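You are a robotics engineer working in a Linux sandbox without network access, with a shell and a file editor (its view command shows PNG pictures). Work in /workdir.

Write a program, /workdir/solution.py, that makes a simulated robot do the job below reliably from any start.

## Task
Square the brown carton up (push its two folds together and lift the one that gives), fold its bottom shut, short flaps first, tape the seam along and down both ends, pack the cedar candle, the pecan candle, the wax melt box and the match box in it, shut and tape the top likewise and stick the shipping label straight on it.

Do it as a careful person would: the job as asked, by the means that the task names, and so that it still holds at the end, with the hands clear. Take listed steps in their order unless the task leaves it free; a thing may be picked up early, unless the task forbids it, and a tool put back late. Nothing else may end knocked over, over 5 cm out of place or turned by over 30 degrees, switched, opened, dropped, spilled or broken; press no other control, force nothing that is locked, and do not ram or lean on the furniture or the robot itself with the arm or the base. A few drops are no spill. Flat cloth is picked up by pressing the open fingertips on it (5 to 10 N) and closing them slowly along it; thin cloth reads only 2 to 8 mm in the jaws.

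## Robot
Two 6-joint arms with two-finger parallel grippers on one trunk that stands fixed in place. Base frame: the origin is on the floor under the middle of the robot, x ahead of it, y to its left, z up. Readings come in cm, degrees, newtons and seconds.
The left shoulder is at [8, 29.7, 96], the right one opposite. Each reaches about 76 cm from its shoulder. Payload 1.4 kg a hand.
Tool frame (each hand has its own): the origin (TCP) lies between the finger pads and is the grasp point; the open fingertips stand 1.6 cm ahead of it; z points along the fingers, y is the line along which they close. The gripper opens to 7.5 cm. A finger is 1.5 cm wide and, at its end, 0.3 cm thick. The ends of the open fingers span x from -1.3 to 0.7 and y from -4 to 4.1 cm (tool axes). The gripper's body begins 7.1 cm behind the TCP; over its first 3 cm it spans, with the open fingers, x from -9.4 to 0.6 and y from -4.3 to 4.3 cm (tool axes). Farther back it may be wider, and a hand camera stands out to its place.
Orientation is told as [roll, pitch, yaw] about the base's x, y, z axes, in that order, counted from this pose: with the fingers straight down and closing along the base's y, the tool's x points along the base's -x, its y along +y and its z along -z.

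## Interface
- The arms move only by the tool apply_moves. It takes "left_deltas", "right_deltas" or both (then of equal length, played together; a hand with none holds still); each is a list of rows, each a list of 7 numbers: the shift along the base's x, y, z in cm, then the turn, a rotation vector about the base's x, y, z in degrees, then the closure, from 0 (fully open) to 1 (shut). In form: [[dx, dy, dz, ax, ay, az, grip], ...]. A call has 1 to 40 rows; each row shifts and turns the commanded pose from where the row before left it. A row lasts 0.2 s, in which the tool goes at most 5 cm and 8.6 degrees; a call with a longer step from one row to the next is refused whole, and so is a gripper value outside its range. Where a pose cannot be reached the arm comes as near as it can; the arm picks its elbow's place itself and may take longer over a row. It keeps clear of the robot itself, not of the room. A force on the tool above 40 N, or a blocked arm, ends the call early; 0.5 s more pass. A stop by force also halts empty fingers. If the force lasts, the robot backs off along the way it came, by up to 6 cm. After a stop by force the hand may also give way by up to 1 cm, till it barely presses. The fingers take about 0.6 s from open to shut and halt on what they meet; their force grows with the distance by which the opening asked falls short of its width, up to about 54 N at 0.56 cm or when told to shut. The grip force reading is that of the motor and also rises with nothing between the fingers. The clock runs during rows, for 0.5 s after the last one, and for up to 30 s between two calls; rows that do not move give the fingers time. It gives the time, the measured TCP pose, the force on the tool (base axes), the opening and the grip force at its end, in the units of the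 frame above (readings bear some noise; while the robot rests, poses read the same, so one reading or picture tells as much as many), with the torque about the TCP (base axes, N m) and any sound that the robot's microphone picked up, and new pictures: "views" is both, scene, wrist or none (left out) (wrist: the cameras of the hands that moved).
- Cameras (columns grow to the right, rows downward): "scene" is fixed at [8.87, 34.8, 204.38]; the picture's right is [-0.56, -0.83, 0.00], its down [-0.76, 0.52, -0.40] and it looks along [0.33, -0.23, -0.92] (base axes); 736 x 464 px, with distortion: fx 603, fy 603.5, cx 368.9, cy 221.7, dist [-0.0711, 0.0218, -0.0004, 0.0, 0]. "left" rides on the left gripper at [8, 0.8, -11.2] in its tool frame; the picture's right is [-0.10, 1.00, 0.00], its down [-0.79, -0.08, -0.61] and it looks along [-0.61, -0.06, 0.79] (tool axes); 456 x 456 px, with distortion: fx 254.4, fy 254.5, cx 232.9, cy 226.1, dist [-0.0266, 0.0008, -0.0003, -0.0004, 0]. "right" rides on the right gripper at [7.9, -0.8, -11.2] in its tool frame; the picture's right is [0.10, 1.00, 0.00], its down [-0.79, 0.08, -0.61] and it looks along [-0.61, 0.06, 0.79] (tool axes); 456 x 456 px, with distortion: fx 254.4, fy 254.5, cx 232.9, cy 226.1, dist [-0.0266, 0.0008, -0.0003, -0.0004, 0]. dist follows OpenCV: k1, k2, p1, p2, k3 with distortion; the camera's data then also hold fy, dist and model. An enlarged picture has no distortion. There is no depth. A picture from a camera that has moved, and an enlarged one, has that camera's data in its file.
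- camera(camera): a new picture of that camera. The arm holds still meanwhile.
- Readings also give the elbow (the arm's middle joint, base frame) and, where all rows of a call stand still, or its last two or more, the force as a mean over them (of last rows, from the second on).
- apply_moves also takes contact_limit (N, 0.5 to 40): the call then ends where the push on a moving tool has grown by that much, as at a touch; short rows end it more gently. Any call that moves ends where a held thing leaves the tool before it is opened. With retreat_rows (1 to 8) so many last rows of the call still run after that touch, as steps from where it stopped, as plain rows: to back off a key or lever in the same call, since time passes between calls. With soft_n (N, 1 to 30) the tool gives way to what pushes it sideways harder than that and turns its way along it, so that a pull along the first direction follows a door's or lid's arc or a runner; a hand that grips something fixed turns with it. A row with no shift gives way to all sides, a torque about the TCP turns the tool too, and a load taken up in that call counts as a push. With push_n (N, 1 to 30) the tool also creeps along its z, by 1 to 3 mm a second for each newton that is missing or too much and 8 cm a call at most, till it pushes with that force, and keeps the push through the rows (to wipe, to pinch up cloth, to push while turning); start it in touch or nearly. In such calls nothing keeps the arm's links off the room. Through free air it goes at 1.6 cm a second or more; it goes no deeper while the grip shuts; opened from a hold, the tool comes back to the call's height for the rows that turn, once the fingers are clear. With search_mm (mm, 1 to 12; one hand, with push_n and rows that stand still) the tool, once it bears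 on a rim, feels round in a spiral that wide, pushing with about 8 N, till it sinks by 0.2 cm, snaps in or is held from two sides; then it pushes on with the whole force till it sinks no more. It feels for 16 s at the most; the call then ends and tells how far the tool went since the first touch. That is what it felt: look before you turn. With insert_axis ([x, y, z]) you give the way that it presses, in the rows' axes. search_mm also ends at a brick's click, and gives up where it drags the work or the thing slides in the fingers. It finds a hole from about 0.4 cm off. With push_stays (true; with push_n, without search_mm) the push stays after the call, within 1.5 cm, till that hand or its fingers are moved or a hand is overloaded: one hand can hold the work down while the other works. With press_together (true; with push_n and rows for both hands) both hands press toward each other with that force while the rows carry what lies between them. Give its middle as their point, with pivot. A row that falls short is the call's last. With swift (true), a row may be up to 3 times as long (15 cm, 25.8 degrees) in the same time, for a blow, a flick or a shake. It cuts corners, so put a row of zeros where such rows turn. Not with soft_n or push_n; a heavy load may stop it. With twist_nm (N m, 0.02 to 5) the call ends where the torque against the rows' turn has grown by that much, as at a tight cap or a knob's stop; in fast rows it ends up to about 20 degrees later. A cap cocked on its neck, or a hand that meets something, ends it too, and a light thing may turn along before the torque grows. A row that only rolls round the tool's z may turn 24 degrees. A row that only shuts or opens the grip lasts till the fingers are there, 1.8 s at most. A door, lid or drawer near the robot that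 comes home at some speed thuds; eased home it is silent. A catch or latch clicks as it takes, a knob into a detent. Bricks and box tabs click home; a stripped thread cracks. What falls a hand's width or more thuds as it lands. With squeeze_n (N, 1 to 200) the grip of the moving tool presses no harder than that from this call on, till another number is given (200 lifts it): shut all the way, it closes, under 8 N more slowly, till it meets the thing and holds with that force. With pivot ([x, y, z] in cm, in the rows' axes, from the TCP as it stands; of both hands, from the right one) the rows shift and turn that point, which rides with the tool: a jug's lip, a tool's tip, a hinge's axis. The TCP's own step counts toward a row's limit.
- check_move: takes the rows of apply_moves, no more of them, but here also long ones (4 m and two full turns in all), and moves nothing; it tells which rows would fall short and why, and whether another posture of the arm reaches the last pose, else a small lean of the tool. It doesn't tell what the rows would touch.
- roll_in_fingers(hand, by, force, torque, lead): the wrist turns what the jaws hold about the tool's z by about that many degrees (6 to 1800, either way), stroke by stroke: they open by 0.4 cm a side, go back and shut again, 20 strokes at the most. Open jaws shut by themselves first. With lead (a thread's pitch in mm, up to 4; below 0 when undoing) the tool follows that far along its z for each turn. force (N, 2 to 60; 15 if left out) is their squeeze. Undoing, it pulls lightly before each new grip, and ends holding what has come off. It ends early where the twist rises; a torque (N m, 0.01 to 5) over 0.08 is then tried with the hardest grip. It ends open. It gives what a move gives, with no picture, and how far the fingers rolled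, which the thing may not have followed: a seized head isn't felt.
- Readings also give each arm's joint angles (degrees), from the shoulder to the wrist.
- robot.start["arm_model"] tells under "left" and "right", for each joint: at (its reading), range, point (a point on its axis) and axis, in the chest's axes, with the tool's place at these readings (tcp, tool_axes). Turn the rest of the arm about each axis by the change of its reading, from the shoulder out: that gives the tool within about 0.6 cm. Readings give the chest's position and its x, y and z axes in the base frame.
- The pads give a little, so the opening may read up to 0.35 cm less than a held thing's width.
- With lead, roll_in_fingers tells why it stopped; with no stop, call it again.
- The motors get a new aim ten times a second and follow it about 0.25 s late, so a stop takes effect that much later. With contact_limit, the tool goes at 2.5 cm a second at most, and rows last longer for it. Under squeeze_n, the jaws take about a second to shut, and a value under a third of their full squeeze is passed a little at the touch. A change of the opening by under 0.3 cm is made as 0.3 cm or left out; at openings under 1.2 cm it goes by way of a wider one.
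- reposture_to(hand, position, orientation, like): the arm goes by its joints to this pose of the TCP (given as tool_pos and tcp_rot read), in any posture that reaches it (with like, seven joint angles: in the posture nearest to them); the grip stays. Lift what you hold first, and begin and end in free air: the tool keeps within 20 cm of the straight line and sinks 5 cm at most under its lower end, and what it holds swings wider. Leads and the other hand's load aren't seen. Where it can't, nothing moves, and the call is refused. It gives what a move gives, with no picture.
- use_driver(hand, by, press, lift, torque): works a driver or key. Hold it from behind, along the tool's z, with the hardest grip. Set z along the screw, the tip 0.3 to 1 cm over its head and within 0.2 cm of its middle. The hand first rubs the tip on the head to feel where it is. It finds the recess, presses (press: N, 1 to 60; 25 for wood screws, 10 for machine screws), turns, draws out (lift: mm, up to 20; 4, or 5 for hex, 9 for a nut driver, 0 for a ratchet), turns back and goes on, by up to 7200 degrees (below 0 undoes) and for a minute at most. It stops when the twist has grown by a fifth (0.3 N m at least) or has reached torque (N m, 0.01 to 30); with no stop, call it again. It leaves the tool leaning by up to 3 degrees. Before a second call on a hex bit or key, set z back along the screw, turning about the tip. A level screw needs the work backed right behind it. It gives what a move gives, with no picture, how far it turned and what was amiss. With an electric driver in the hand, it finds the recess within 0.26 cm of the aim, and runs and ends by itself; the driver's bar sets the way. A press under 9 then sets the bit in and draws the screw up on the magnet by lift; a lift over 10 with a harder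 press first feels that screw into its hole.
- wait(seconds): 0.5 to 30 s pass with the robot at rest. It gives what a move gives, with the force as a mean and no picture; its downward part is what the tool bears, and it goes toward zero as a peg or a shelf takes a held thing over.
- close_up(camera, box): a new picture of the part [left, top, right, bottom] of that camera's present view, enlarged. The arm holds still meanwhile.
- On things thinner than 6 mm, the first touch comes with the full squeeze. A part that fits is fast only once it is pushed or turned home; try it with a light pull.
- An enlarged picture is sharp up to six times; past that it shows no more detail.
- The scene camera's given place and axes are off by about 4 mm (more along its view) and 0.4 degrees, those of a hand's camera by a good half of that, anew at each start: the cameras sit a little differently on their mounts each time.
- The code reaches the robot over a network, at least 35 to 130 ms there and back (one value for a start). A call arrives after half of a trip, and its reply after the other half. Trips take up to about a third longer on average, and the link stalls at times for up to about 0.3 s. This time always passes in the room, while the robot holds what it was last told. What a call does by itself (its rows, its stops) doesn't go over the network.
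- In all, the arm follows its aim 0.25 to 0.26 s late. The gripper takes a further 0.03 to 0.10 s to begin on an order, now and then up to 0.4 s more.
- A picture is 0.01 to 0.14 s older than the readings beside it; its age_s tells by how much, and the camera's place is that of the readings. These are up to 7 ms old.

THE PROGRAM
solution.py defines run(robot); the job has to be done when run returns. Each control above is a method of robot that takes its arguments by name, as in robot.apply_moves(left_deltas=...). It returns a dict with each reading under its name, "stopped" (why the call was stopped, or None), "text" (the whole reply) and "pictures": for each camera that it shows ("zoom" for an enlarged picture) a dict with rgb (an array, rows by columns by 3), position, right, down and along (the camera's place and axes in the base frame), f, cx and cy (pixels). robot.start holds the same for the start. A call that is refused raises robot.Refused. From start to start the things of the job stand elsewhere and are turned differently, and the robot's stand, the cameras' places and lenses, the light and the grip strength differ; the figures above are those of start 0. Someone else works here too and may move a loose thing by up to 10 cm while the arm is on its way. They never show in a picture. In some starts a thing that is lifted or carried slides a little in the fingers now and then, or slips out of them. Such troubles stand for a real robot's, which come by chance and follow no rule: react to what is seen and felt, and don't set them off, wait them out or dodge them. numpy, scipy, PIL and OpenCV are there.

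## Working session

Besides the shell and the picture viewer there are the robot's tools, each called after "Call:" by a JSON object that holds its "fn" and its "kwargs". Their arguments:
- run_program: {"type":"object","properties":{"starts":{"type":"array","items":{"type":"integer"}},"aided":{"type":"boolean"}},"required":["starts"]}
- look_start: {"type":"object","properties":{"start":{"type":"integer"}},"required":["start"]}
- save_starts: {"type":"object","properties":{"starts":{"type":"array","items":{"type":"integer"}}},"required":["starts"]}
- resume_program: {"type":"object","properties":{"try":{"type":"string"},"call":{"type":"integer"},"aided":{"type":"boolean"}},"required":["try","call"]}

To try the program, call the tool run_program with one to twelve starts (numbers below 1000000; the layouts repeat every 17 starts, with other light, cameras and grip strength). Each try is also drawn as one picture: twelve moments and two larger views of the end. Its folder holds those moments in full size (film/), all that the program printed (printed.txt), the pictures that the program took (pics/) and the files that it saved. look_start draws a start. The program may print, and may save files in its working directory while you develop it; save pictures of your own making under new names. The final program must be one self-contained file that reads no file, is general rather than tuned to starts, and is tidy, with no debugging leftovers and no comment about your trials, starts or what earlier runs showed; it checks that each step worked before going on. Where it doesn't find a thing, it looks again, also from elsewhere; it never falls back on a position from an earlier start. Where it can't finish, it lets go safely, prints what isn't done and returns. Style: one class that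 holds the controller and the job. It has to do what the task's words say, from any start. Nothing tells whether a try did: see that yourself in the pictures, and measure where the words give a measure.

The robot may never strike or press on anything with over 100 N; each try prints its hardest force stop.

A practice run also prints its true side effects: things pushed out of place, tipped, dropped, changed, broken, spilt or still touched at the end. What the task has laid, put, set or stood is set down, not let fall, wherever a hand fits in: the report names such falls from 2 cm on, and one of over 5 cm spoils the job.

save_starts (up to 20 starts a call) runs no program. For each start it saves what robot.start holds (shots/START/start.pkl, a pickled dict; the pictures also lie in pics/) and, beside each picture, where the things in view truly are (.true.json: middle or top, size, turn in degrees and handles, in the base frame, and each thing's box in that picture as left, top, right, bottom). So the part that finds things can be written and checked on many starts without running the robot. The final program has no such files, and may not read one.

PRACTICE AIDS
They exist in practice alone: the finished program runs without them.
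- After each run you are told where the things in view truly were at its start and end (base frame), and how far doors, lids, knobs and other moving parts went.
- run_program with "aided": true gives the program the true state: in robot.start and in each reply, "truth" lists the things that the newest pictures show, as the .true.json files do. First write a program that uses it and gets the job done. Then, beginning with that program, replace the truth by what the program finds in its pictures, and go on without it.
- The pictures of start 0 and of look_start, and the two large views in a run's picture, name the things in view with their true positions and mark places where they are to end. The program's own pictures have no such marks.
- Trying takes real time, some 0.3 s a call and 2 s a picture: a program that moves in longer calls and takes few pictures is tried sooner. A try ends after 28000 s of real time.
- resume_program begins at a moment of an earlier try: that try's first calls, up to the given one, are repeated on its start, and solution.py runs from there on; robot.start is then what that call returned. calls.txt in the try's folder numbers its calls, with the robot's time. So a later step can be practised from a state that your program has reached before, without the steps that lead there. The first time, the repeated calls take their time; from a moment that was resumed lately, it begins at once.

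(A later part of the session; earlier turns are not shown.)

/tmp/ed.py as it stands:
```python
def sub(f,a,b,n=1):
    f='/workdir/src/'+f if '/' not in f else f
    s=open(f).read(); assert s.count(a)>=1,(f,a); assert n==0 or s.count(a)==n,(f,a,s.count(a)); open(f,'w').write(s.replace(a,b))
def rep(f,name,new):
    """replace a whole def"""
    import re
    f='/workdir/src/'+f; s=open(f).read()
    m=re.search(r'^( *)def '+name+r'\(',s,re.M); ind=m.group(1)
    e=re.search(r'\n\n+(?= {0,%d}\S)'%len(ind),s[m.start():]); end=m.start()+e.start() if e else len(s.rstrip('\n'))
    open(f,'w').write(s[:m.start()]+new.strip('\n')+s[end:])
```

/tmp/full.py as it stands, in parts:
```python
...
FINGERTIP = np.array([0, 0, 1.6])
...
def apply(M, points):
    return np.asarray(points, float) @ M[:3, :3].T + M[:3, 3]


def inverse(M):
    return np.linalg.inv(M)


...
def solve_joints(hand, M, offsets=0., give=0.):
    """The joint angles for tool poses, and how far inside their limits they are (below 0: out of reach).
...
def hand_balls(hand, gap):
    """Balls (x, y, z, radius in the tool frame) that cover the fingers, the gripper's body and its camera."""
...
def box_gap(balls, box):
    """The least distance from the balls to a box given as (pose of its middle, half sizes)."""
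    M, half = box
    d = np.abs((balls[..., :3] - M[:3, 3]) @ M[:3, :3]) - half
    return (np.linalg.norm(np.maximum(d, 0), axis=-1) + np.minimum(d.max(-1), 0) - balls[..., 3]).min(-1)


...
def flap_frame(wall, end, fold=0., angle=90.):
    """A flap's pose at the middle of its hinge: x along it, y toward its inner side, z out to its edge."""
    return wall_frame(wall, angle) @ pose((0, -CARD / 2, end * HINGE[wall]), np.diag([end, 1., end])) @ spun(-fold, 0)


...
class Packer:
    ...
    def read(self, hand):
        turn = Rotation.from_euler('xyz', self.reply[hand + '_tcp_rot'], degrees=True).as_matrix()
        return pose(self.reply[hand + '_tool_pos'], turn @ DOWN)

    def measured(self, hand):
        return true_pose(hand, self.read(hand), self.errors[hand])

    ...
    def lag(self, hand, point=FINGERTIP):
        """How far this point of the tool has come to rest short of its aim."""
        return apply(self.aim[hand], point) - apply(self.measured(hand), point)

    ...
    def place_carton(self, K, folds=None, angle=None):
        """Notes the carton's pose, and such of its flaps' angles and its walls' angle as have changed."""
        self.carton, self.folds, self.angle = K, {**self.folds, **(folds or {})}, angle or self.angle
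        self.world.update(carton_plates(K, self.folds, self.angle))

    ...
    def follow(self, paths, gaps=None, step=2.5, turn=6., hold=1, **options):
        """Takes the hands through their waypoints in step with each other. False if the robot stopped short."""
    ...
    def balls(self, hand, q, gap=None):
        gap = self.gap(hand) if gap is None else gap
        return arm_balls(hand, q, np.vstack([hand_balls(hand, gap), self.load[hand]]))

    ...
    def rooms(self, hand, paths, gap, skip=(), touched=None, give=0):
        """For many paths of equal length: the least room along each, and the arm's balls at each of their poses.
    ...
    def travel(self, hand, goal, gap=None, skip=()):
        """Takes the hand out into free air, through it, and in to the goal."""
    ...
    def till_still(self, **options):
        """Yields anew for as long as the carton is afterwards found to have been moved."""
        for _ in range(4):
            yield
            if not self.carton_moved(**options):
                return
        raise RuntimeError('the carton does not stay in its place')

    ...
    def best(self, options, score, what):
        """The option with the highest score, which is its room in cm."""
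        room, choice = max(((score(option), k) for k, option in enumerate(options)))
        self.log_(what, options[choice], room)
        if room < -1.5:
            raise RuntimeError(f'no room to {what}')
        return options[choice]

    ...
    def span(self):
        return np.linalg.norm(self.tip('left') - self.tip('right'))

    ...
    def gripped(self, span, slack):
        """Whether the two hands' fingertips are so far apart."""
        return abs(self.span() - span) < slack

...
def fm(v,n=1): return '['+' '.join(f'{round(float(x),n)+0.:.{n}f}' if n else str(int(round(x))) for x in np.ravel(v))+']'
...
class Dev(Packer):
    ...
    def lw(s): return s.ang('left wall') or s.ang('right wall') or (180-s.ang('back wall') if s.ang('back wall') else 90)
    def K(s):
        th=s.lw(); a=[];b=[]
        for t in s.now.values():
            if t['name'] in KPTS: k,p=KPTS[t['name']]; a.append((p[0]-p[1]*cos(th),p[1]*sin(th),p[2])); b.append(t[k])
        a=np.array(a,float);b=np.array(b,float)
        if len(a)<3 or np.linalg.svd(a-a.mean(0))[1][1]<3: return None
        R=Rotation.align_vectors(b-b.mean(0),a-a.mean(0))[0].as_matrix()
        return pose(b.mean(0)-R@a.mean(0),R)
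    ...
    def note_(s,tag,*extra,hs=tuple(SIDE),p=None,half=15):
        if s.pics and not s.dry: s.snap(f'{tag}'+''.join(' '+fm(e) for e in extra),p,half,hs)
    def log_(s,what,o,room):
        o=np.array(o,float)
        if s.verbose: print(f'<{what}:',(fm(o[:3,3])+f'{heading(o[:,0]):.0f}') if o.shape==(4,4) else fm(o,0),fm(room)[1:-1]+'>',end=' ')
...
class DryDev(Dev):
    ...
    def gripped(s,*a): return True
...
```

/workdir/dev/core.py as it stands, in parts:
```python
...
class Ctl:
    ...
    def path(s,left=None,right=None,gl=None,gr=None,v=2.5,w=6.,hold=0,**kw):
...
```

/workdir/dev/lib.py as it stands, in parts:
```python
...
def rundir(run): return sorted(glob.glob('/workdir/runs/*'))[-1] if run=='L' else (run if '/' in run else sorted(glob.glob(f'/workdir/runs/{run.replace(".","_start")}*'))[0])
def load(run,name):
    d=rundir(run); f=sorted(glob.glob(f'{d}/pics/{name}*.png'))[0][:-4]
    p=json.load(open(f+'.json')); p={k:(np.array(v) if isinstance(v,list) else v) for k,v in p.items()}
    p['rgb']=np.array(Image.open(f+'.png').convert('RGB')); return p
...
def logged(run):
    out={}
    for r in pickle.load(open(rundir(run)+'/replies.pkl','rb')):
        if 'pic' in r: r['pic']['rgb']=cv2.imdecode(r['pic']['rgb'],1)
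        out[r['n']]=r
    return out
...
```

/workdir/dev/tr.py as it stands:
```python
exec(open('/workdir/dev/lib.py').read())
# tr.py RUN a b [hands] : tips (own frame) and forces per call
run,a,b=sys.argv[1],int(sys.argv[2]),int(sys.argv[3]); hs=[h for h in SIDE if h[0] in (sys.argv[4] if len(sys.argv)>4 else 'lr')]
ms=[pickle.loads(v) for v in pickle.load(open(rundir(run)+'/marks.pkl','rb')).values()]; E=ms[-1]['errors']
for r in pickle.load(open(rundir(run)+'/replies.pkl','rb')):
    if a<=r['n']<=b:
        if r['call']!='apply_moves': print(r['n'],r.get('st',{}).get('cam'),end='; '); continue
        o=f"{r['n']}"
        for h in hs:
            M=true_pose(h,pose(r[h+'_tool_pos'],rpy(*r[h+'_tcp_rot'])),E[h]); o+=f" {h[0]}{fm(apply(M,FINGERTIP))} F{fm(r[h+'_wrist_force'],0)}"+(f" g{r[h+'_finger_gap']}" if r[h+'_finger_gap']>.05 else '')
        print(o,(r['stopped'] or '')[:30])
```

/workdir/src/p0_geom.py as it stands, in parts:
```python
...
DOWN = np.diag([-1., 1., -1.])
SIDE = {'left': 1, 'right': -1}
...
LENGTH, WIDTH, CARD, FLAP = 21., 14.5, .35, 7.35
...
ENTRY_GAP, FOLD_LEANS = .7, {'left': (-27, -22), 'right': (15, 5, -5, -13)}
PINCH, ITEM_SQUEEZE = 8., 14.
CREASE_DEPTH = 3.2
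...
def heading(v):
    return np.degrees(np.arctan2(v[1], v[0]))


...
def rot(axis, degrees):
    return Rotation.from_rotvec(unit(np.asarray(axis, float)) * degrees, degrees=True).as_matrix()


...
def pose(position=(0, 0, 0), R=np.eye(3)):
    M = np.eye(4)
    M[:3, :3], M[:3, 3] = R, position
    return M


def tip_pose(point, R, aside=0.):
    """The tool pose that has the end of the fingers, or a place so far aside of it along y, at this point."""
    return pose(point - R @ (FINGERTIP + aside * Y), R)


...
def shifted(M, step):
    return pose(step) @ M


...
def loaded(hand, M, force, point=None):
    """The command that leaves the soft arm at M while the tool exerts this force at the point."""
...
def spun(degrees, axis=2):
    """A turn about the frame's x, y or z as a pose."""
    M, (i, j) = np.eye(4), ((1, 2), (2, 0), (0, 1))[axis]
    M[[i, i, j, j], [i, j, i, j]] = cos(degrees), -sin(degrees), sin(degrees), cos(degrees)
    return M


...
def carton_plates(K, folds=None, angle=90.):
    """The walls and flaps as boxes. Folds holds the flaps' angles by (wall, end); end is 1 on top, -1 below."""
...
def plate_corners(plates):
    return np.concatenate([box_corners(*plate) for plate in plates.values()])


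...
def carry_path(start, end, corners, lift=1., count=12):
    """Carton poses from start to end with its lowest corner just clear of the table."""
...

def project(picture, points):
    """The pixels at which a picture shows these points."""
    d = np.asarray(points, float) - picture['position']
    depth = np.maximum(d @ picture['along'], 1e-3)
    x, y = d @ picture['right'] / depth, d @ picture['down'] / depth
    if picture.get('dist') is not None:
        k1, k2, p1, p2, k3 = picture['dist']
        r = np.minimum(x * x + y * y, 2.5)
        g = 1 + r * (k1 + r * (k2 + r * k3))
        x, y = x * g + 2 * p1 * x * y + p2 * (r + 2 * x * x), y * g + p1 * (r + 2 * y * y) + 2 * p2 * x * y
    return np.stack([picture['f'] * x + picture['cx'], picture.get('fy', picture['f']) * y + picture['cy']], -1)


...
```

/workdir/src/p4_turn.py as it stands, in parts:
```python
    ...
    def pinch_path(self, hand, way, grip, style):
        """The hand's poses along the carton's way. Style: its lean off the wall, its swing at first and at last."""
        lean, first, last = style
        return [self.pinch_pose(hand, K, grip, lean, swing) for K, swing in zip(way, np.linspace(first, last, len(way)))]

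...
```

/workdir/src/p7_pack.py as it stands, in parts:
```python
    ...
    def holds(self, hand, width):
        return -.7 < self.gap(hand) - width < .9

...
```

```bash
cd /workdir && cat >> dev/lib.py <<'E'
def ctl(run,mark):
    class Dry: pass
    c=Dev.__new__(Dev); c.__dict__.update(pickle.loads(pickle.load(open(rundir(run)+'/marks.pkl','rb'))[mark])); c.dry=True; return c
def trueK(r):
    c=Dev.__new__(Dev); c.now={t['name']:t for t in r['truth']}; return c.K(),c.lw()
E
cat > /tmp/a.py <<'E'
exec(open('/workdir/dev/lib.py').read())
for run,mk,ns,nk in (('078.0','e1',(117,118,119,120),115),('078.2','s4',(100,101,102,103),98)):
    c=ctl(run,mk); L=logged(run); K=L[nk+1]['st']['K']; Kt,w=trueK(L[nk])
    c.place_carton(K,{f:0 for f in c.folds},angle=w)
    for n in ns:
        c.reply=L[n]; M=c.measured('left'); q=solve_joints('left',M)[0]; b=c.balls('left',q)
        near={k:box_gap(b,v) for k,v in c.world.items()}
        k=sorted(near,key=near.get)[:3]
        F=K@flap_frame('left',-1); T=inverse(F)@M
        print(n,'tip',fm(apply(T,FINGERTIP)),'z',fm(T[:3,2],2),'y',fm(T[:3,1],2),'q',fm(q,0),[(x[7:],round(near[x],1),int(np.argmin([box_gap(bb[None],c.world[x]) for bb in b]))) for x in k])
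print(hand_balls('left',6)[[0,4,10,16,22,27,28,29,30,36,39]])
E
python /tmp/a.py
```

```text
117 tip [1.1 0.5 5.1] z [-0.56 0.01 -0.83] y [0.01 -1.00 -0.01] q [-25 33 48 68 -15 22] [('left -1', np.float64(2.1), 3), ('front -1', np.float64(3.0), 16), ('left', np.float64(5.3), 3)]
118 tip [0.3 1.5 0.2] z [-0.62 -0.01 -0.78] y [0.01 -1.00 0.01] q [-26 29 67 48 -15 20] [('left -1', np.float64(-0.2), 32), ('front -1', np.float64(0.5), 31), ('left', np.float64(1.2), 3)]
119 tip [0.1 1.2 0.2] z [-0.62 0.00 -0.78] y [0.00 -1.00 0.00] q [-26 30 66 49 -16 20] [('left -1', np.float64(-1.0), 19), ('left', np.float64(0.3), 3), ('front -1', np.float64(0.6), 31)]
120 tip [0.2 1.0 -1.0] z [-0.62 -0.02 -0.79] y [0.00 -1.00 0.02] q [-26 30 68 46 -14 21] [('left -1', np.float64(-0.1), 31), ('front -1', np.float64(0.6), 31), ('left', np.float64(1.7), 7)]
100 tip [1.0 0.5 4.5] z [-0.56 0.00 -0.83] y [0.00 -1.00 -0.01] q [-23 40 37 71 -14 21] [('left -1', np.float64(2.1), 13), ('front -1', np.float64(2.8), 16), ('left', np.float64(4.8), 3)]
101 tip [2.3 2.1 -3.7] z [-0.53 0.02 -0.85] y [0.01 -1.00 -0.03] q [-24 37 60 54 -14 20] [('left -1', np.float64(-0.7), 40), ('front -1', np.float64(-0.6), 31), ('left', np.float64(0.6), 3)]
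102 tip [2.5 1.2 -3.8] z [-0.52 0.02 -0.85] y [0.01 -1.00 -0.02] q [-23 38 59 54 -14 21] [('left -1', np.float64(-1.3), 40), ('front -1', np.float64(-0.8), 31), ('left', np.float64(-0.5), 14)]
103 tip [1.3 1.7 -3.0] z [-0.56 0.01 -0.83] y [0.00 -1.00 -0.01] q [-24 37 60 52 -14 20] [('left -1', np.float64(-0.3), 40), ('front -1', np.float64(0.1), 30), ('left', np.float64(0.9), 3)]
[[-0.35 -3.15  1.35  0.25]
 [ 0.25 -3.3   0.    0.35]
 [ 0.   -3.55 -2.    0.6 ]
 [-0.4  -4.1  -4.3   1.  ]
 [-0.4  -4.9  -5.8   1.  ]
 [-3.    4.9  -5.8   1.  ]
 [-6.    4.9  -5.8   1.  ]
 [-8.5   4.9  -5.8   1.  ]
 [-0.6  -3.1  -7.5   1.3 ]
 [-8.2  -3.1  -7.5   1.3 ]
 [-8.3   0.   -9.5   1.5 ]]
```

```bash
cd /workdir && cat > /tmp/a.py <<'E'
exec(open('/workdir/dev/lib.py').read())
L=logged('078.0')
for t in L[115]['truth']:
    if 'carton' in t['name'] and 'top' not in t['name']: print({k:v for k,v in t.items() if k not in('box',)})
for run in ('078.0','078.1','078.2','078.7'):
    L=logged(run); print(run,[(n,trueK(r)[1]) for n,r in L.items() if r.get('truth') and 66<n<150 and r.get('st',{}).get('cam')=='scene'])
E
python /tmp/a.py | cut -c1-330
```

```text
{'name': 'brown carton', 'centre': [39.3, 4.5, 88.4], 'size': [21.0, 10.1, 0.4], 'yaw': -141.0, 'tilt': 90, 'foot_top_z': [83.3, 93.5]}
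{'name': 'brown carton inside', 'top': [44.0, -1.3, 92.9], 'size': [19.8, 13.3], 'yaw': -141.0}
{'name': 'brown carton left bottom flap', 'centre': [49.5, 3.4, 95.0], 'handles': [[48.9, 0.1, 96.5]], 'moves': 'turns', 'axis': [0.59, -0.81, 0.0], 'pivot': [52.0, 5.2, 93.1], 'now': 57.9, 'shut_open': [90.0, 0.0]}
{'name': 'brown carton front bottom flap', 'centre': [39.2, 4.5, 97.2], 'handles': [[41.8, 6.7, 100.0]], 'moves': 'turns', 'axis': [0.78, 0.63, 0.0], 'pivot': [39.3, 4.5, 93.5], 'now': -1.5, 'shut_open': [90.0, 0.0]}
{'name': 'brown carton left wall', 'centre': [52.0, 5.2, 88.4], 'moves': 'turns', 'axis': [0.0, 0.0, 1.0], 'pivot': [56.2, -0.7, 88.4], 'now': 87.3, 'shut_open': [90.0, 0.0]}
{'name': 'brown carton back bottom flap', 'centre': [48.1, -7.5, 97.2], 'handles': [[45.5, -9.6, 100.0]], 'moves': 'turns', 'axis': [-0.78, -0.63, 0.0], 'pivot': [48.1, -7.5, 93.5], 'now': 0.0, 'shut_open': [90.0, 0.0]}
{'name': 'brown carton back wall', 'centre': [48.1, -7.5, 88.4], 'moves': 'turns', 'axis': [0.0, 0.0, 1.0], 'pivot': [39.8, -13.9, 88.4], 'now': 92.7, 'shut_open': [90.0, 0.0]}
{'name': 'brown carton right bottom flap', 'centre': [35.4, -8.2, 96.8], 'handles': [[34.0, -6.4, 99.6]], 'moves': 'turns', 'axis': [-0.59, 0.81, 0.0], 'pivot': [35.4, -8.2, 93.1], 'now': -0.0, 'shut_open': [90.0, 0.0]}
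{'name': 'brown carton right wall', 'centre': [35.4, -8.2, 88.4], 'moves': 'turns', 'axis': [0.0, 0.0, 1.0], 'pivot': [31.2, -2.3, 88.4], 'now': 87.3, 'shut_open': [90.0, 0.0]}
078.0 [(68, 87.7), (73, 87.7), (82, 63.1), (87, 63.1), (96, 80.0), (101, 80.0), (110, 87.3), (115, 87.3), (122, 87.5), (126, 87.5), (135, 87.4), (139, 87.4), (145, 87.3), (149, 87.3)]
078.1 [(71, 87.4), (80, 89.2), (84, 89.2), (93, 87.4), (96, 87.4), (102, 87.2), (105, 87.2), (114, 87.3), (118, 87.3), (125, 87.3), (130, 87.3), (139, 87.3), (144, 87.3)]
078.2 [(69, 88.1), (74, 88.1), (83, 89.1), (86, 89.1), (95, 87.7), (98, 87.7), (105, 87.2), (109, 87.2), (118, 87.3), (123, 87.3), (129, 87.3), (133, 87.3), (142, 87.3), (147, 87.3)]
078.7 [(69, 87.9), (74, 87.9), (83, 81.9), (88, 81.9), (97, 87.3), (102, 87.3), (104, 87.3), (111, 87.3), (116, 87.3), (125, 87.3), (129, 87.3), (135, 87.3), (139, 87.3), (148, 88.0)]
```

```bash
cd /workdir && grep -n 'pinch_pose\|pinch_style\|pinch_path\|self.carry\|carry_path\|stand_carton\|def quarters\|def gripped\|def span\|def best' -A0 src/p*.py | cut -c1-200; sed -n '/def quarters/,/^$/p' src/p0_vis.py; sed -n '/def best/,/^$/p;/def gripped/,/^$/p;/def span/,/^$/p' src/p3_open.py; cat dev/ed.py; cat src/p7_pack.py
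```

```text
src/p0_geom.py:365:def carry_path(start, end, corners, lift=1., count=12):
--
src/p0_vis.py:330:def quarters(K):
--
src/p3_open.py:4:    def best(self, options, score, what):
--
src/p3_open.py:78:    def span(self):
--
src/p3_open.py:139:    def gripped(self, span, slack):
--
src/p4_turn.py:4:    def pinch_pose(self, hand, K, grip, lean, swing, standoff=0.):
--
src/p4_turn.py:10:    def pinch_path(self, hand, way, grip, style):
--
src/p4_turn.py:13:        return [self.pinch_pose(hand, K, grip, lean, swing) for K, swing in zip(way, np.linspace(first, last, len(way)))]
--
src/p4_turn.py:15:    def pinch_style(self, hand, way, grip):
--
src/p4_turn.py:18:        ends = lambda style: [self.pinch_pose(hand, K, grip, style[0], swing, 3) for K, swing in zip(way[[0, -1]], style[1:])]
src/p4_turn.py:19:        paths = [[first, *self.pinch_path(hand, way, grip, style), last] for style in styles for first, last in [ends(style)]]
--
src/p4_turn.py:28:        off = lambda hand, K, end, standoff: self.pinch_pose(hand, K, grip, style[hand][0], style[hand][end], standoff)
--
src/p4_turn.py:30:            found = {hand: self.pinch_style(hand, carry_path(self.carton, goal, corners, lift, 5), grip) for hand in SIDE}
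--
src/p4_turn.py:38:        way = carry_path(K, goal, corners, lift)
--
src/p4_turn.py:42:                        for at, M in zip(way, self.pinch_path(hand, way, grip, style[hand]))] for hand in SIDE}
--
src/p4_turn.py:70:    def stand_carton(self, goal, slack=2.5):
--
src/p4_turn.py:82:            self.carry(step, 3 * step[2, 1:3] if turns else (0, 2), lift=min(turns, 1))
--
src/p5_fold.py:87:                self.stand_carton(place, 2.5 if wall == 'left' and flap not in self.folds else 6)
--
src/p6_gun.py:135:            pinching = [self.rooms(hand, [[self.pinch_pose(hand, K, (0, 2 * end), 32, swing, 2)] for swing in (0, 20, 40, 55)], 0,
--
src/p6_gun.py:206:                self.stand_carton(self.work_place(end))
--
src/p7_pack.py:11:            pinch = [self.rooms(hand, [[self.pinch_pose(hand, K, (0, 2), 32, swing, 3)] for swing in (-20, 0, 20, 40)], 0,
--
src/p7_pack.py:178:        self.stand_carton(self.packing, 5 if self.packed else 2.5)
--
src/p8_job.py:62:            self.stand_carton(self.work_place(1), 5)
def quarters(K):
    """By how many quarter turns the carton is tumbled: 0 with its top up, 1 on its front wall, 2 with its bottom up."""
    return round(heading((K[2, 2], K[2, 1])) / 90) % 4

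    def best(self, options, score, what):
        """The option with the highest score, which is its room in cm."""
        room, choice = max(((score(option), k) for k, option in enumerate(options)))
        self.log_(what, options[choice], room)
        if room < -1.5:
            raise RuntimeError(f'no room to {what}')
        return options[choice]

    def span(self):
        return np.linalg.norm(self.tip('left') - self.tip('right'))

    def gripped(self, span, slack):
        """Whether the two hands' fingertips are so far apart."""
        return abs(self.span() - span) < slack

def sub(f,a,b,n=1):
    f='/workdir/src/'+f if '/' not in f else f
    s=open(f).read(); assert s.count(a)>=1,(f,a); assert n==0 or s.count(a)==n,(f,a,s.count(a)); open(f,'w').write(s.replace(a,b))
def rep(f,name,new):
    """replace a whole def"""
    import re
    f='/workdir/src/'+f; s=open(f).read()
    m=re.search(r'^( *)def '+name+r'\(',s,re.M); ind=m.group(1)
    e=re.search(r'\n\n+(?= {0,%d}\S)'%len(ind),s[m.start():]); end=m.start()+e.start() if e else len(s.rstrip('\n'))
    open(f,'w').write(s[:m.start()]+new.strip('\n')+s[end:])

    # ---- packing

    def packing_place(self):
        """Where the open carton stands so that the left hand reaches all the berths in it."""
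        near = self.work_place(1)

        def room(K):
            poses = [[K @ fingers_inside(name, BERTHS[name][0], y, 1)] for name in ITEMS for y in (-3.5, .8)]
            reach = self.rooms('left', poses, 6, ('table', 'carton', 'item'))[0].min()
            pinch = [self.rooms(hand, [[self.pinch_pose(hand, K, (0, 2), 32, swing, 3)] for swing in (-20, 0, 20, 40)], 0,
                                ('table', 'carton'), give=5)[0].max() for hand in SIDE]
            return (min(2, self.carton_room(K), reach, *pinch) - .03 * np.linalg.norm(K[:2, 3] - near[:2, 3])
                    - .005 * heading(K[:, 0]))
        return self.best([standing(pose((x, y, 0), rot(Z, yaw)), self.folds) for x in range(35, 48, 2)
                          for y in range(-6, 10, 3) for yaw in (40, 50, 60, 70)], room, 'pack the carton')

    def grip_style(self, name, M, tilts):
        """The most room that the hand has to take the thing at M with one of these tilts, and the style that gives it."""
        styles = np.array(list(itertools.product(range(0, 360, 10 if 'candle' in name else 180), tilts, range(-16, 17, 4))))
        paths = [[backed(at, 8), backed(at, 3), at, shifted(at, 6 * Z)] for style in styles for at in [M @ item_grip(name, *style)]]
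        room = lambda *skip: self.rooms('left', paths, ITEMS[name][2][1] + 1.8, ('table', 'tray', *skip))[0]
        score = (np.minimum(room('item').clip(max=1.5), room('item ' + name) + 1.2) - np.abs(styles) @ (0, .01, .03)
                 - .02 * np.abs(styles[:, 2] - lean_inside(name, BERTHS[name][1])))
        return score.max(), styles[score.argmax()]

    def find_item(self, name):
        """Looks for the thing in the carton, where the hand lost it, where it stood, and round the tray."""
        if 'item ' + name not in self.world and self.search_carton(name):
            return
        last = self.items[name][:3, 3].copy()
        places = [place for place in (self.lost_at, last, last - 9 * X, last + 9 * Y, last - 9 * Y) if place is not None]
        self.seek('left', lambda picture: self.see_items(picture, [name], 60), places, name)

    def grasp(self, name, at, style):
        """Shuts the fingers on the thing. False if it is not between them."""
        self.reach('left', at)
        self.move('left', gap=0, hold=6, squeeze_n=ITEM_SQUEEZE)
        self.note_('grip ' + name[:3], style, hs=['left'], p=at[:3, 3], half=9)
        if not self.holds('left', ITEMS[name][2][1]):
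            return False
        self.held, self.grip = name, item_grip(name, 0, *style[1:]) @ pose(apply(inverse(at), self.measured('left')[:3, 3]) * (1, 0, 1))
        self.load['left'] = moved_balls(inverse(self.grip), item_balls(name))
        del self.world['item ' + name]
        return True

    def take_item(self, name, tilts):
        """Takes the thing and lifts it. False if it is not in the hand."""
        before = self.items[name]
        _, style = self.grip_style(name, before, tilts)
        self.travel('left', backed(before @ item_grip(name, *style), 9), gap=ITEMS[name][2][1] + 1.9)
        if not self.see_items(self.picture('left'), [name]):
            self.find_item(name)
            if steps_between(before, self.items[name], 2, 15) == 1:
                self.travel('left', backed(self.items[name] @ item_grip(name, *style), 9))
        if steps_between(before, self.items[name], 2, 15) > 1:
            return False
        at = self.items[name] @ item_grip(name, *style)
        self.move('left', backed(at, 3), step=1.5)
        if not self.grasp(name, at, style):
            self.move('left', backed(at, 9), gap=7.5, step=1)
            return False
        self.move('left', shifted(at, 7 * Z), step=1.2)
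        self.irep(name, self.grip)
        return True

    def holds(self, hand, width):
        return -.7 < self.gap(hand) - width < .9

    def set_down(self, name, at):
        """Lowers the held thing from just above this pose of the hand till it stands, and opens the fingers a little."""
        self.reach('left', shifted(at, .6 * Z), .7)
        self.move('left', shifted(self.aim['left'], -(1.1 + max(self.lag('left')[2], 0)) * Z), step=.5)
        self.let_go()
        self.move('left', gap=max(self.gap('left'), ITEMS[name][2][1]) + .9, hold=3)

    def put_on_tray(self, name, M):
        self.travel('left', shifted(M @ self.grip, 5 * Z))
        self.set_down(name, M @ self.grip)
        self.move('left', backed(M @ self.grip, 7), step=1)
        self.place_item(name, M)

    def restage(self, name):
        """Sets the thing down nearer by, turned so that it can be taken with the grip that its berth needs."""
        if not self.take_item(name, range(-40, 41, 10)):
            return
        middle, grip = self.world['tray'][0], self.grip

        def room(M):
            setting = self.rooms('left', [[M @ grip, shifted(M @ grip, 6 * Z)]], 7, ('table', 'tray'))[0][0]
            return min(setting, self.grip_style(name, M, [tilt_inside(abs(BERTHS[name][0]))])[0]) if setting > -2 else setting
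        M = self.best([pose((*apply(middle, (x, y, 0))[:2], self.items[name][2, 3]), rot(Z, yaw)) for x in (-4, 0, 4)
                       for y in (-3.5, 0, 3.5) for yaw in range(0, 360, 30)], room, f'turn the {name}')
        self.put_on_tray(name, M)

    def way_in(self, at, gap):
        """Poses that lead down to this one in the carton, each as clear as can be of the walls and of the goods."""
        K = self.carton
        boxes = [box for part, box in carton_plates(K, self.folds).items() if not part.endswith('-1')]
        boxes += [(K @ M, ITEMS[other][2] / 2) for other, M in self.packed.items()]
        steps = self.random.uniform(-1, 1, (600, 4)) * self.random.random((600, 1)) ** .5 * (1.6, 1.6, 8, 6)
        turns = Rotation.from_rotvec(steps[:, 2:] @ K[:3, :2].T, degrees=True).as_matrix()
        way, rooms = [at], []
        for rise in (.8, *[2.4] * 8):
            poses = np.array([pose(way[-1][:3, 3] + K[:3, :3] @ (*step[:2], rise), R @ way[-1][:3, :3]) for step, R in zip(steps, turns)])
            q, margin = self.joints('left', poses)
            balls = self.balls('left', q, gap)
            room = np.array([margin / 3, *(box_gap(balls, box) for box in boxes)])
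            k = np.argmin(np.exp(-2 * room.clip(-5)).sum(0) + steps ** 2 @ (.01, .01, .0005, .0005))
            way.append(poses[k])
            rooms.append(room[:, k].min())
        self.log_('in', [], rooms[:4])
        return way[:0:-1]

    def enter(self, inside, gap, opening=None):
        """Takes the hand down to just above this pose in the carton's frame. Gives that pose in the base frame."""
        for _ in self.till_still():
            self.travel('left', self.way_in(self.carton @ inside, gap)[0], gap=opening)
        way = self.way_in(self.carton @ inside, gap)
        for part in (way[:2], way[2:5], way[5:7], way[7:]):
            self.move('left', *(shifted(M, self.lag('left').clip(-.8, .8) * (1, 1, 0)) for M in part), step=1)
        return self.carton @ inside

    def leave(self, at, name):
        """Takes the hand up out of the carton, and sees where the thing lies in it."""
        self.move('left', *self.way_in(at, self.gap('left'))[::-1], step=1.2)
        self.carton_moved()
        if not self.see_packed(name) and not self.search_carton(name):
            self.packed.pop(name, None)

    def see_packed(self, wanted):
        """Notes where the left hand's camera shows the goods in the carton. False if it does not show the wanted one."""
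        picture, seen = self.picture('left'), []
        for name in {*self.packed, wanted}:
            M, score = top_of(picture, name, self.carton @ pose(FLOOR * Z), (LENGTH / 2 + .5, WIDTH / 2 + .5))
            if score > (.35 if name == wanted else .5):
                self.packed[name] = shifted(M, FLOOR * Z)
                seen.append(name)
        self.inside(seen)
        return wanted in seen

    def search_carton(self, name):
        """Looks into the open carton from both of its ends. True if the thing is seen in it."""
        for turn, x, y in ('wax melt box', 3, 0), ('wax melt box', 0, -3), ('match box', -1, 0), ('match box', 2, -3):
            self.travel('left', self.carton @ pose(y * Y) @ fingers_inside(turn, x, -2, 21), gap=0)
            if self.see_packed(name):
                return True
        return False

    def put_in(self, name):
        """Lowers the thing that the hand holds onto the carton's floor, and takes the hand out again."""
        at = self.enter(berth(name, self.grip), ITEMS[name][2][1])
        self.irep(name, self.grip)
        self.set_down(name, at)
        self.irep(name, self.grip)
        self.packed[name] = pose((*BERTHS[name][:2], FLOOR + ITEMS[name][2][2] / 2))
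        self.leave(at, name)

    def shove(self, name):
        """Pushes the thing along the carton's floor to a long wall, with the back of one finger."""
        (side, _, goal), M, half = BERTHS[name], self.packed[name], ITEMS[name][2] / 2
        way = np.sign(goal)
        first, last = M[1, 3] - way * (half[1] + 1.35) - .35, goal - way * (half[1] + .2) - .2
        end = np.clip(last, -1.8, 0)
        x = np.sign(side) * max(1.2 * M[0, 3] * np.sign(side) - .1, 1.8)
        finger = lambda y: fingers_inside(name, x, y, max(1, 2 * half[2] - 1.8))
        self.reach('left', self.enter(finger(first), 0, opening=0))
        self.irep(name, np.eye(4))
        self.reach('left', self.carton @ finger(end), .5)
        self.move('left', gap=2 * abs(last - end), hold=3)
        self.irep(name, np.eye(4))
        self.move('left', self.carton @ finger(end - .5 * way), gap=0)
        self.leave(self.carton @ finger(end - .5 * way), name)

    def pack(self, name):
        """Stands the carton with its open top up, sets the thing into it, and makes room for the next."""
        self.packing = self.packing_place() if self.packing is None else self.packing
        self.stand_carton(self.packing, 5 if self.packed else 2.5)
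        self.park('right', self.carton[:3, 3])
        tilts = [tilt_inside(abs(BERTHS[name][0]))]
        for _ in range(6):
            if name in self.packed:
                if abs(BERTHS[name][2]) - abs(self.packed[name][1, 3]) < 1:
                    return
                self.shove(name)
            elif 'item ' + name not in self.world:
                self.find_item(name)
            elif self.grip_style(name, self.items[name], tilts)[0] < -.5:
                self.restage(name)
            elif self.take_item(name, tilts):
                self.put_in(name)
        raise RuntimeError(f'the {name} does not go into the carton')
```

```bash
cd /workdir && cat > /tmp/e.py <<'E'
exec(open('/workdir/dev/ed.py').read())
f='p4_turn.py'
rep(f,'pinch_pose','''
    def pinch_pose(self, hand, K, hold, lean, swing, standoff=0.):
        """The pose of a shut hand that meets a wall with one corner of its fingertips, on the x axis of the hold."""
        side, axle = SIDE[hand], K @ hold
        R = rot(Z, heading(axle[:, 0]) - 90) @ rot(Y, -swing) @ rot(X, -side * lean) @ DOWN @ rot(Z, -side * PINCH_ROLL)
        return tip_pose(apply(axle, side * (pinch_span(hold) / 2 + standoff) * X), R)
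''')
sub(f,'def pinch_path(self, hand, way, grip, style)','def pinch_path(self, hand, way, hold, style)')
sub(f,'self.pinch_pose(hand, K, grip, lean, swing) for','self.pinch_pose(hand, K, hold, lean, swing) for')
rep(f,'pinch_style','''
    def pinch_style(self, hand, way, hold):
        """The most room that the hand has along the carton's way, and the style that gives it."""
        styles = np.array([(lean, first, first + more) for lean in (32, 40, 50) for first in range(-45, 76, 15) for more in (-30, 0, 30)])
        ends = lambda style: [self.pinch_pose(hand, K, hold, style[0], swing, 3) for K, swing in zip(way[[0, -1]], style[1:])]
        paths = [[first, *self.pinch_path(hand, way, hold, style), last] for style in styles for first, last in [ends(style)]]
        room = np.minimum(self.rooms(hand, paths, 0, ['carton'], give=5)[0], 2)
        score = room - .01 * np.abs(styles[:, 1] - styles[:, 2]) - np.abs(styles - (40, 15, 15)) @ (.02, .002, .002)
        return room[score.argmax()], styles[score.argmax()]
''')
rep(f,'carry','''
    def carry(self, goal, holds, lift):
        """Takes the carton between two fingertips, on which it can turn, and sets it down at the goal.

        Holds: the poses in the carton's frame on whose x axis the fingertips may lie, the best one first.
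        """
        corners = plate_corners(carton_plates(np.eye(4), self.folds))
        off = lambda hand, K, end, standoff: self.pinch_pose(hand, K, hold, style[hand][0], style[hand][end], standoff)
        found = lambda hold: {hand: self.pinch_style(hand, carry_path(self.carton, goal, corners, lift, 5), hold) for hand in SIDE}
        for _ in self.till_still():
            hold = holds[self.best(range(len(holds)), lambda k: min(.5, *(room for room, _ in found(holds[k]).values())) - .4 * k,
                                   'hold the carton')]
            style = {hand: best for hand, (_, best) in found(hold).items()}
            self.log_('pinch', list(style.values()), [])
            for hand in SIDE:
                self.travel(hand, off(hand, self.carton, 1, 3), gap=0)
        K = self.carton
        way, axle = carry_path(K, goal, corners, lift), (K @ hold)[:3, 0]
        self.follow({hand: [off(hand, K, 1, 1)] for hand in SIDE}, step=1)
        lags = {hand: self.lag(hand) - axle * (self.lag(hand) @ axle) for hand in SIDE}
        paths = {hand: [loaded(hand, shifted(M, lags[hand]), -SIDE[hand] * PINCH * (at @ hold)[:3, 0])
                        for at, M in zip(way, self.pinch_path(hand, way, hold, style[hand]))] for hand in SIDE}
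        self.follow({hand: [shifted(off(hand, K, 1, 0), lags[hand]), paths[hand][0]] for hand in SIDE}, step=.8, hold=2)
        self.note_('held', self.span())
        if self.gripped(pinch_span(hold), 1.2):
            for part in (slice(1, 4), slice(4, 7), slice(7, 10), slice(10, 12)):
                self.follow({hand: path[part] for hand, path in paths.items()}, step=1, turn=3, hold=1)
                self.note_(part.stop)
            self.follow({hand: [shifted(path[-1], -.4 * Z)] for hand, path in paths.items()}, step=.5, hold=2)
            self.note_('down')
            self.follow({hand: [off(hand, goal, 2, 3.5)] for hand in SIDE}, step=.8)
            self.place_carton(goal)
        else:
            self.follow({hand: [off(hand, K, 1, 3.5)] for hand in SIDE}, step=.8)
''')
sub(f,"self.carry(step, 3 * step[2, 1:3] if turns else (0, 2), lift=min(turns, 1))","self.carry(step, turning_holds(K, step) if turns else sliding_holds(K), min(turns, 1))")
sub('p0_geom.py','def project(picture, points):','''def turning_holds(start, end):
    """Where to hold the carton so that its own weight turns it: low down, on the side that is to rise."""
    return [pose((0, 5, 3) * (end[2, :3] - low * start[2, :3])) for low in (.7, .3)]


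def sliding_holds(K):
    """Where to hold the standing carton in order to slide it: by its short walls, or else by its long ones."""
    return [pose(2 * Z), pose(2 * Z) @ spun(90 * np.sign(K[1, 1]))]


def pinch_span(hold):
    return np.abs(hold[:2, 0]) @ (LENGTH, WIDTH) + 2 * CARD + .6


def project(picture, points):''')
sub('p0_geom.py','PINCH, ITEM_SQUEEZE = 8., 14.','PINCH, PINCH_ROLL, ITEM_SQUEEZE = 8., 15., 14.')
sub('p6_gun.py','self.pinch_pose(hand, K, (0, 2 * end), 32, swing, 2)','self.pinch_pose(hand, K, pose(2 * end * Z), 32, swing, 2)')
sub('p7_pack.py','self.pinch_pose(hand, K, (0, 2), 32, swing, 3)','self.pinch_pose(hand, K, pose(2 * Z), 32, swing, 3)')
E
python /tmp/e.py; sed -n '/def tape_shut/,$p' src/p6_gun.py; grep -v NOTE runs/078_start1/log.txt | sed -n '/@s6/,/@s7/p' | cut -c1-200 | grep -E 'mat|K\[|attempt' | sed 's/<in: \[\][^>]*>//g'
```

```text
    def tape_shut(self, end):
        """Tacks the long flaps down with a short strip, and lays one along the whole seam and down both walls."""
        for whole in (False, False, True, True):
            if (end, whole) in self.strips:
                continue
            if whole and (end, False) not in self.strips:
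                break
            if not self.held:
                self.stand_carton(self.work_place(end))
                self.park('right', self.carton[:3, 3])
                self.fetch_gun(WORK_GRIP, CARRY_GRIP)
            self.lay_strip(end, whole)
            if self.tape_lies(end, whole):
                self.strips.add((end, whole))
        if (end, True) not in self.strips:
            raise RuntimeError('the tape does not lie on the seam')
        if self.held:
            self.lay_gun(self.gun)

    def put_gun_back(self):
        if self.gun_home is not None and ('gun head' not in self.world or steps_between(self.gun, self.gun_home, 2.5, 12) > 1):
            self.fetch_gun(*sorted((WORK_GRIP, CARRY_GRIP), key=lambda grip: -self.gun_room(self.gun_home, grip)))
            self.lay_gun(self.gun_home)
        self.clear_hands()
  #354 saw q0.34/2  err[0.9 -0.2 0.1]-0,0 | K[40.0 1.3 81.2] x40
#357 wax[-1.6 4.6]3=[-1.9 4.6 -3.2]t4 mat[4.6 0.2]0=[4.6 0.1 -3.4]t0
  #377 saw q0.33/2  err[0.7 -0.2 0.1]-1,1 | K[38.8 1.9 81.2] x55
#380 wax?[-1.6 4.6]3=[-2.1 4.8 -3.2]t4 mat[5.2 1.2]12=[4.9 1.2 -3.4]t0
  #398 saw q0.34/2  err[0.6 -0.2 0.0]-1,0 | bb90 K[38.3 1.8 81.2] x64
#401 wax?[-1.6 4.6]3=[-2.2 4.9 -3.2]t4 mat[5.1 1.9]21=[5.1 1.8 -3.4]t0
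  #421 saw q0.40/2  err[0.4 -0.4 0.0]-0,-0 | K[37.1 0.8 81.2] x71
#424 wax[-1.5 4.6]0=[-2.2 4.8 -3.2]t4 mat[5.8 2.5]27=[5.4 2.5 -3.4]t0
  #442 saw q0.39/2  err[0.5 -0.3 0.0]-1,-0 | K[36.5 -1.1 81.2] x73
#445 wax[-1.6 4.8]0=[-2.1 4.9 -3.2]t4 mat[5.6 3.1]27=[5.4 3.1 -3.4]t0
  #463 saw q0.39/2  err[0.5 -0.3 0.0]-1,-0 | K[36.0 -3.1 81.2] x70
#466 wax[-1.6 4.8]0=[-2.1 4.9 -3.2]t4 mat[5.6 3.4]27=[5.4 3.3 -3.4]t0
attempt>pack
@e1=466 t930 Could not pack the match box: the match box does not go into the carton.
#469 saw q0.53/1  err[0.4 -0.3 0.1]-0,-0 | rb90 K[36.0 -3.2 81.2]
<pinch: [40 45 45 32 0 0] 2.0 2.0> #473 saw q0.55/1  err[0.4 -0.3 0.1]-0,-0 | lb90 K[36.0 -3.1 81.2]
#482 saw q0.50/1  err[0.4 -0.4 0.0]-0,-0 | bb90 K[40.6 0.4 81.2] x41
  #505 saw q0.35/2  err[0.6 -0.3 0.0]-1,1 | K[40.2 0.3 81.2] x47
#508 wax[-1.8 4.8]0=[-2.0 4.8 -3.2]t4 mat[5.6 3.4]27=[5.5 3.4 -3.4]t0
  #527 saw q0.34/2  err[0.6 -0.3 0.1]-1,1 | K[39.8 0.8 81.2] x53
#530 wax[-1.5 4.6]0=[-2.0 4.9 -3.2]t4 mat[6.0 4.1]24=[5.8 4.1 -3.4]t0
```

```bash
cd /workdir && sed -n '/^ITEMS/,$p' src/p0_vis.py | head -90; python dev/tr.py 078.1 362 376 l;  python dev/tr.py 078.1 321 329 l
```

```text
ITEMS = {'wax melt box': ('purple', block(7, 4.8, 0, 2.8), vec(7, 4.8, 2.8)),
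         'match box': ('red', block(6.6, 4, 0, 2.2), vec(6.6, 4, 2.2)),
         'cedar candle': ('green', disc(2.35, 0, 0, 3.8), vec(5.4, 5.4, 3.8)),
         'pecan candle': ('orange', disc(2.35, 0, 0, 3.8), vec(5.4, 5.4, 3.8))}
# Where the goods go in the carton, clear of the short flaps' sweep: x and y as they are set down, and y in the end.
BERTHS = {'wax melt box': (-2.3, .3, 4.85), 'match box': (4.5, .3, 4.5),
          'cedar candle': (-2, -2.8, -4.55), 'pecan candle': (2, -.8, -.8)}
GUN_RED = [(pose(HANDLE), vec(6.5, 1.05, 1.05))] + [(pose(HUB) @ spun(a), HUB_RADIUS * vec(.988, .197, .002)) for a in np.arange(8) * 22.5]
CARRY_GRIP, WORK_GRIP = gun_grip(12, -3.5, -1), gun_grip(10, -1.5, 1)


def top_of(picture, name, floor, half):
    """The place on a floor of these half sizes where the picture looks most like the thing's top, and how much (up to 1)."""
    colour, _, size = ITEMS[name]
    xs, ys, steps = (np.arange(-reach, reach + .01, .125) for reach in (*half, 4.5))
    likeness = seen_at(picture, colour_likeness(picture, colour), grid(floor, xs, ys, size[2]))
    found = []
    for yaw in [0] if 'candle' in name else range(-90, 90, 3):
        local = grid(spun(-yaw), steps, steps)[..., :2]
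        if 'candle' in name:
            coloured, plain = (np.abs(np.linalg.norm(local, axis=-1) - radius) < .13 for radius in (2.05, 2.57))
        else:
            coloured, plain = (np.abs((size[:2] / 2 - np.abs(local)).min(-1) - depth) < .17 for depth in (.15, .7))
        score = cv2.filter2D(likeness, -1, (coloured / coloured.sum() - plain / plain.sum()) / 2, borderType=cv2.BORDER_REPLICATE)
        i, j = np.unravel_index(score.argmax(), score.shape)
        found.append((score.max(), xs[i], ys[j], yaw))
    score, x, y, yaw = max(found)
    return pose((x, y, size[2] / 2)) @ spun(yaw), score


def item_grip(name, yaw, tilt, side=0.):
    """The tool's pose in the frame of the thing that it holds."""
    height = max(ITEMS[name][2][2] / 2 - 1.8, -.3)
    return spun(yaw) @ spun(side, 0) @ tip_pose(vec(.2, 0, height), rot(X, 180) @ rot(Y, tilt))


def item_balls(name):
    half = ITEMS[name][2] / 2
    rim = disc(half[0] - .7, 0, 0, 0)[::3] if 'candle' in name else block(*(2 * half[:2] - 1.2), 0, 0)[::2]
    return np.array([(x, y, z, .7) for x, y, _ in rim for z in (.7 - half[2], half[2] - .7)])


def tilt_inside(out):
    """The hand's tilt away from its camera that keeps it midway between the short flaps, so far out from the middle."""
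    return 6 + 3 * out


def lean_inside(name, y):
    """The hand's lean to its side that keeps the wrist midway between the long flaps while the fingers are at y."""
    return np.sign(BERTHS[name][0]) * np.degrees(np.arcsin((y - 2.9) / 19))


def fingers_inside(name, x, y, height):
    """The tool's pose in the carton's frame, turned as for this thing's berth, with the fingertips over the floor there."""
    side = np.sign(BERTHS[name][0])
    return (pose((x, y, FLOOR + height)) @ spun(180 * (side < 0)) @ spun(lean_inside(name, y), 0)
            @ tip_pose(np.zeros(3), rot(X, 180) @ rot(Y, tilt_inside(side * x))))


def berth(name, grip):
    """The tool's pose in the carton's frame as the thing, held with this grip, meets the floor at its berth."""
    x, y, *_ = BERTHS[name]
    hand = fingers_inside(name, x, y, 0)
    balls = moved_balls(hand @ inverse(grip), item_balls(name))
    return shifted(hand, np.r_[(x, y) - balls[:, :2].mean(0), FLOOR - (balls[:, 2] - balls[:, 3]).min()])


def tape_share(picture, frame, xs):
    """At which share of those places along the frame's x that the picture shows there is tape on both sides of the line."""
    points = grid(frame, xs, vec(-5.5, -4.5, 4.5, 5.5, -.7, .7))
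    colours = seen_at(picture, tint(picture, 1.5), points)[..., :2]
    visible = shown(picture, points)
    if not visible[:, :4].any() or not visible[:, 4:].all(1).any():
        return 0.
    card = np.median(colours[:, :4][visible[:, :4]], axis=0)
    return (np.linalg.norm(colours[:, 4:] - card, axis=-1).min(1) > .13)[visible[:, 4:].all(1)].mean()


def quarters(K):
    """By how many quarter turns the carton is tumbled: 0 with its top up, 1 on its front wall, 2 with its bottom up."""
    return round(heading((K[2, 2], K[2, 1])) / 90) % 4


362 left; 363 l[45.9 2.2 95.7] F[1 -2 1] 
364 l[46.0 2.1 89.0] F[0 -1 1] 
365 l[46.0 2.2 84.0] F[0 0 1] 
366 l[46.6 0.9 79.3] F[2 0 0] 
367 l[46.9 1.7 77.4] F[-2 3 -1] 
368 l[46.9 1.9 77.5] F[-2 2 1] 
369 l[47.1 1.9 77.7] F[0 0 -1] 
370 l[46.0 3.7 78.1] F[1 -1 0] 
371 l[45.8 4.0 78.1] F[2 -3 1] 
372 l[45.4 4.5 78.2] F[2 -4 1] 
373 l[45.8 4.4 78.7] F[3 -2 4] g4.18 
374 l[45.6 3.9 78.3] F[0 1 0] g2.33 
375 l[46.2 3.8 97.2] F[1 -2 0] 
376 scene; 321 l[39.9 -4.7 83.8] F[-2 1 1] 
322 l[43.0 -4.9 79.4] F[0 0 1] 
323 l[41.7 -4.8 77.8] F[-1 0 1] 
324 l[38.9 -1.7 77.7] F[-2 0 1] 
325 l[38.9 -1.6 77.7] F[0 -1 1] 
326 l[39.0 -1.6 77.7] F[4 -3 1] 
327 l[39.2 -1.4 77.6] F[2 -1 1] g4.12 
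328 l[39.3 -1.8 78.0] F[-5 3 1] g2.92 
329 l[37.7 -2.1 97.1] F[-2 1 0] 
```

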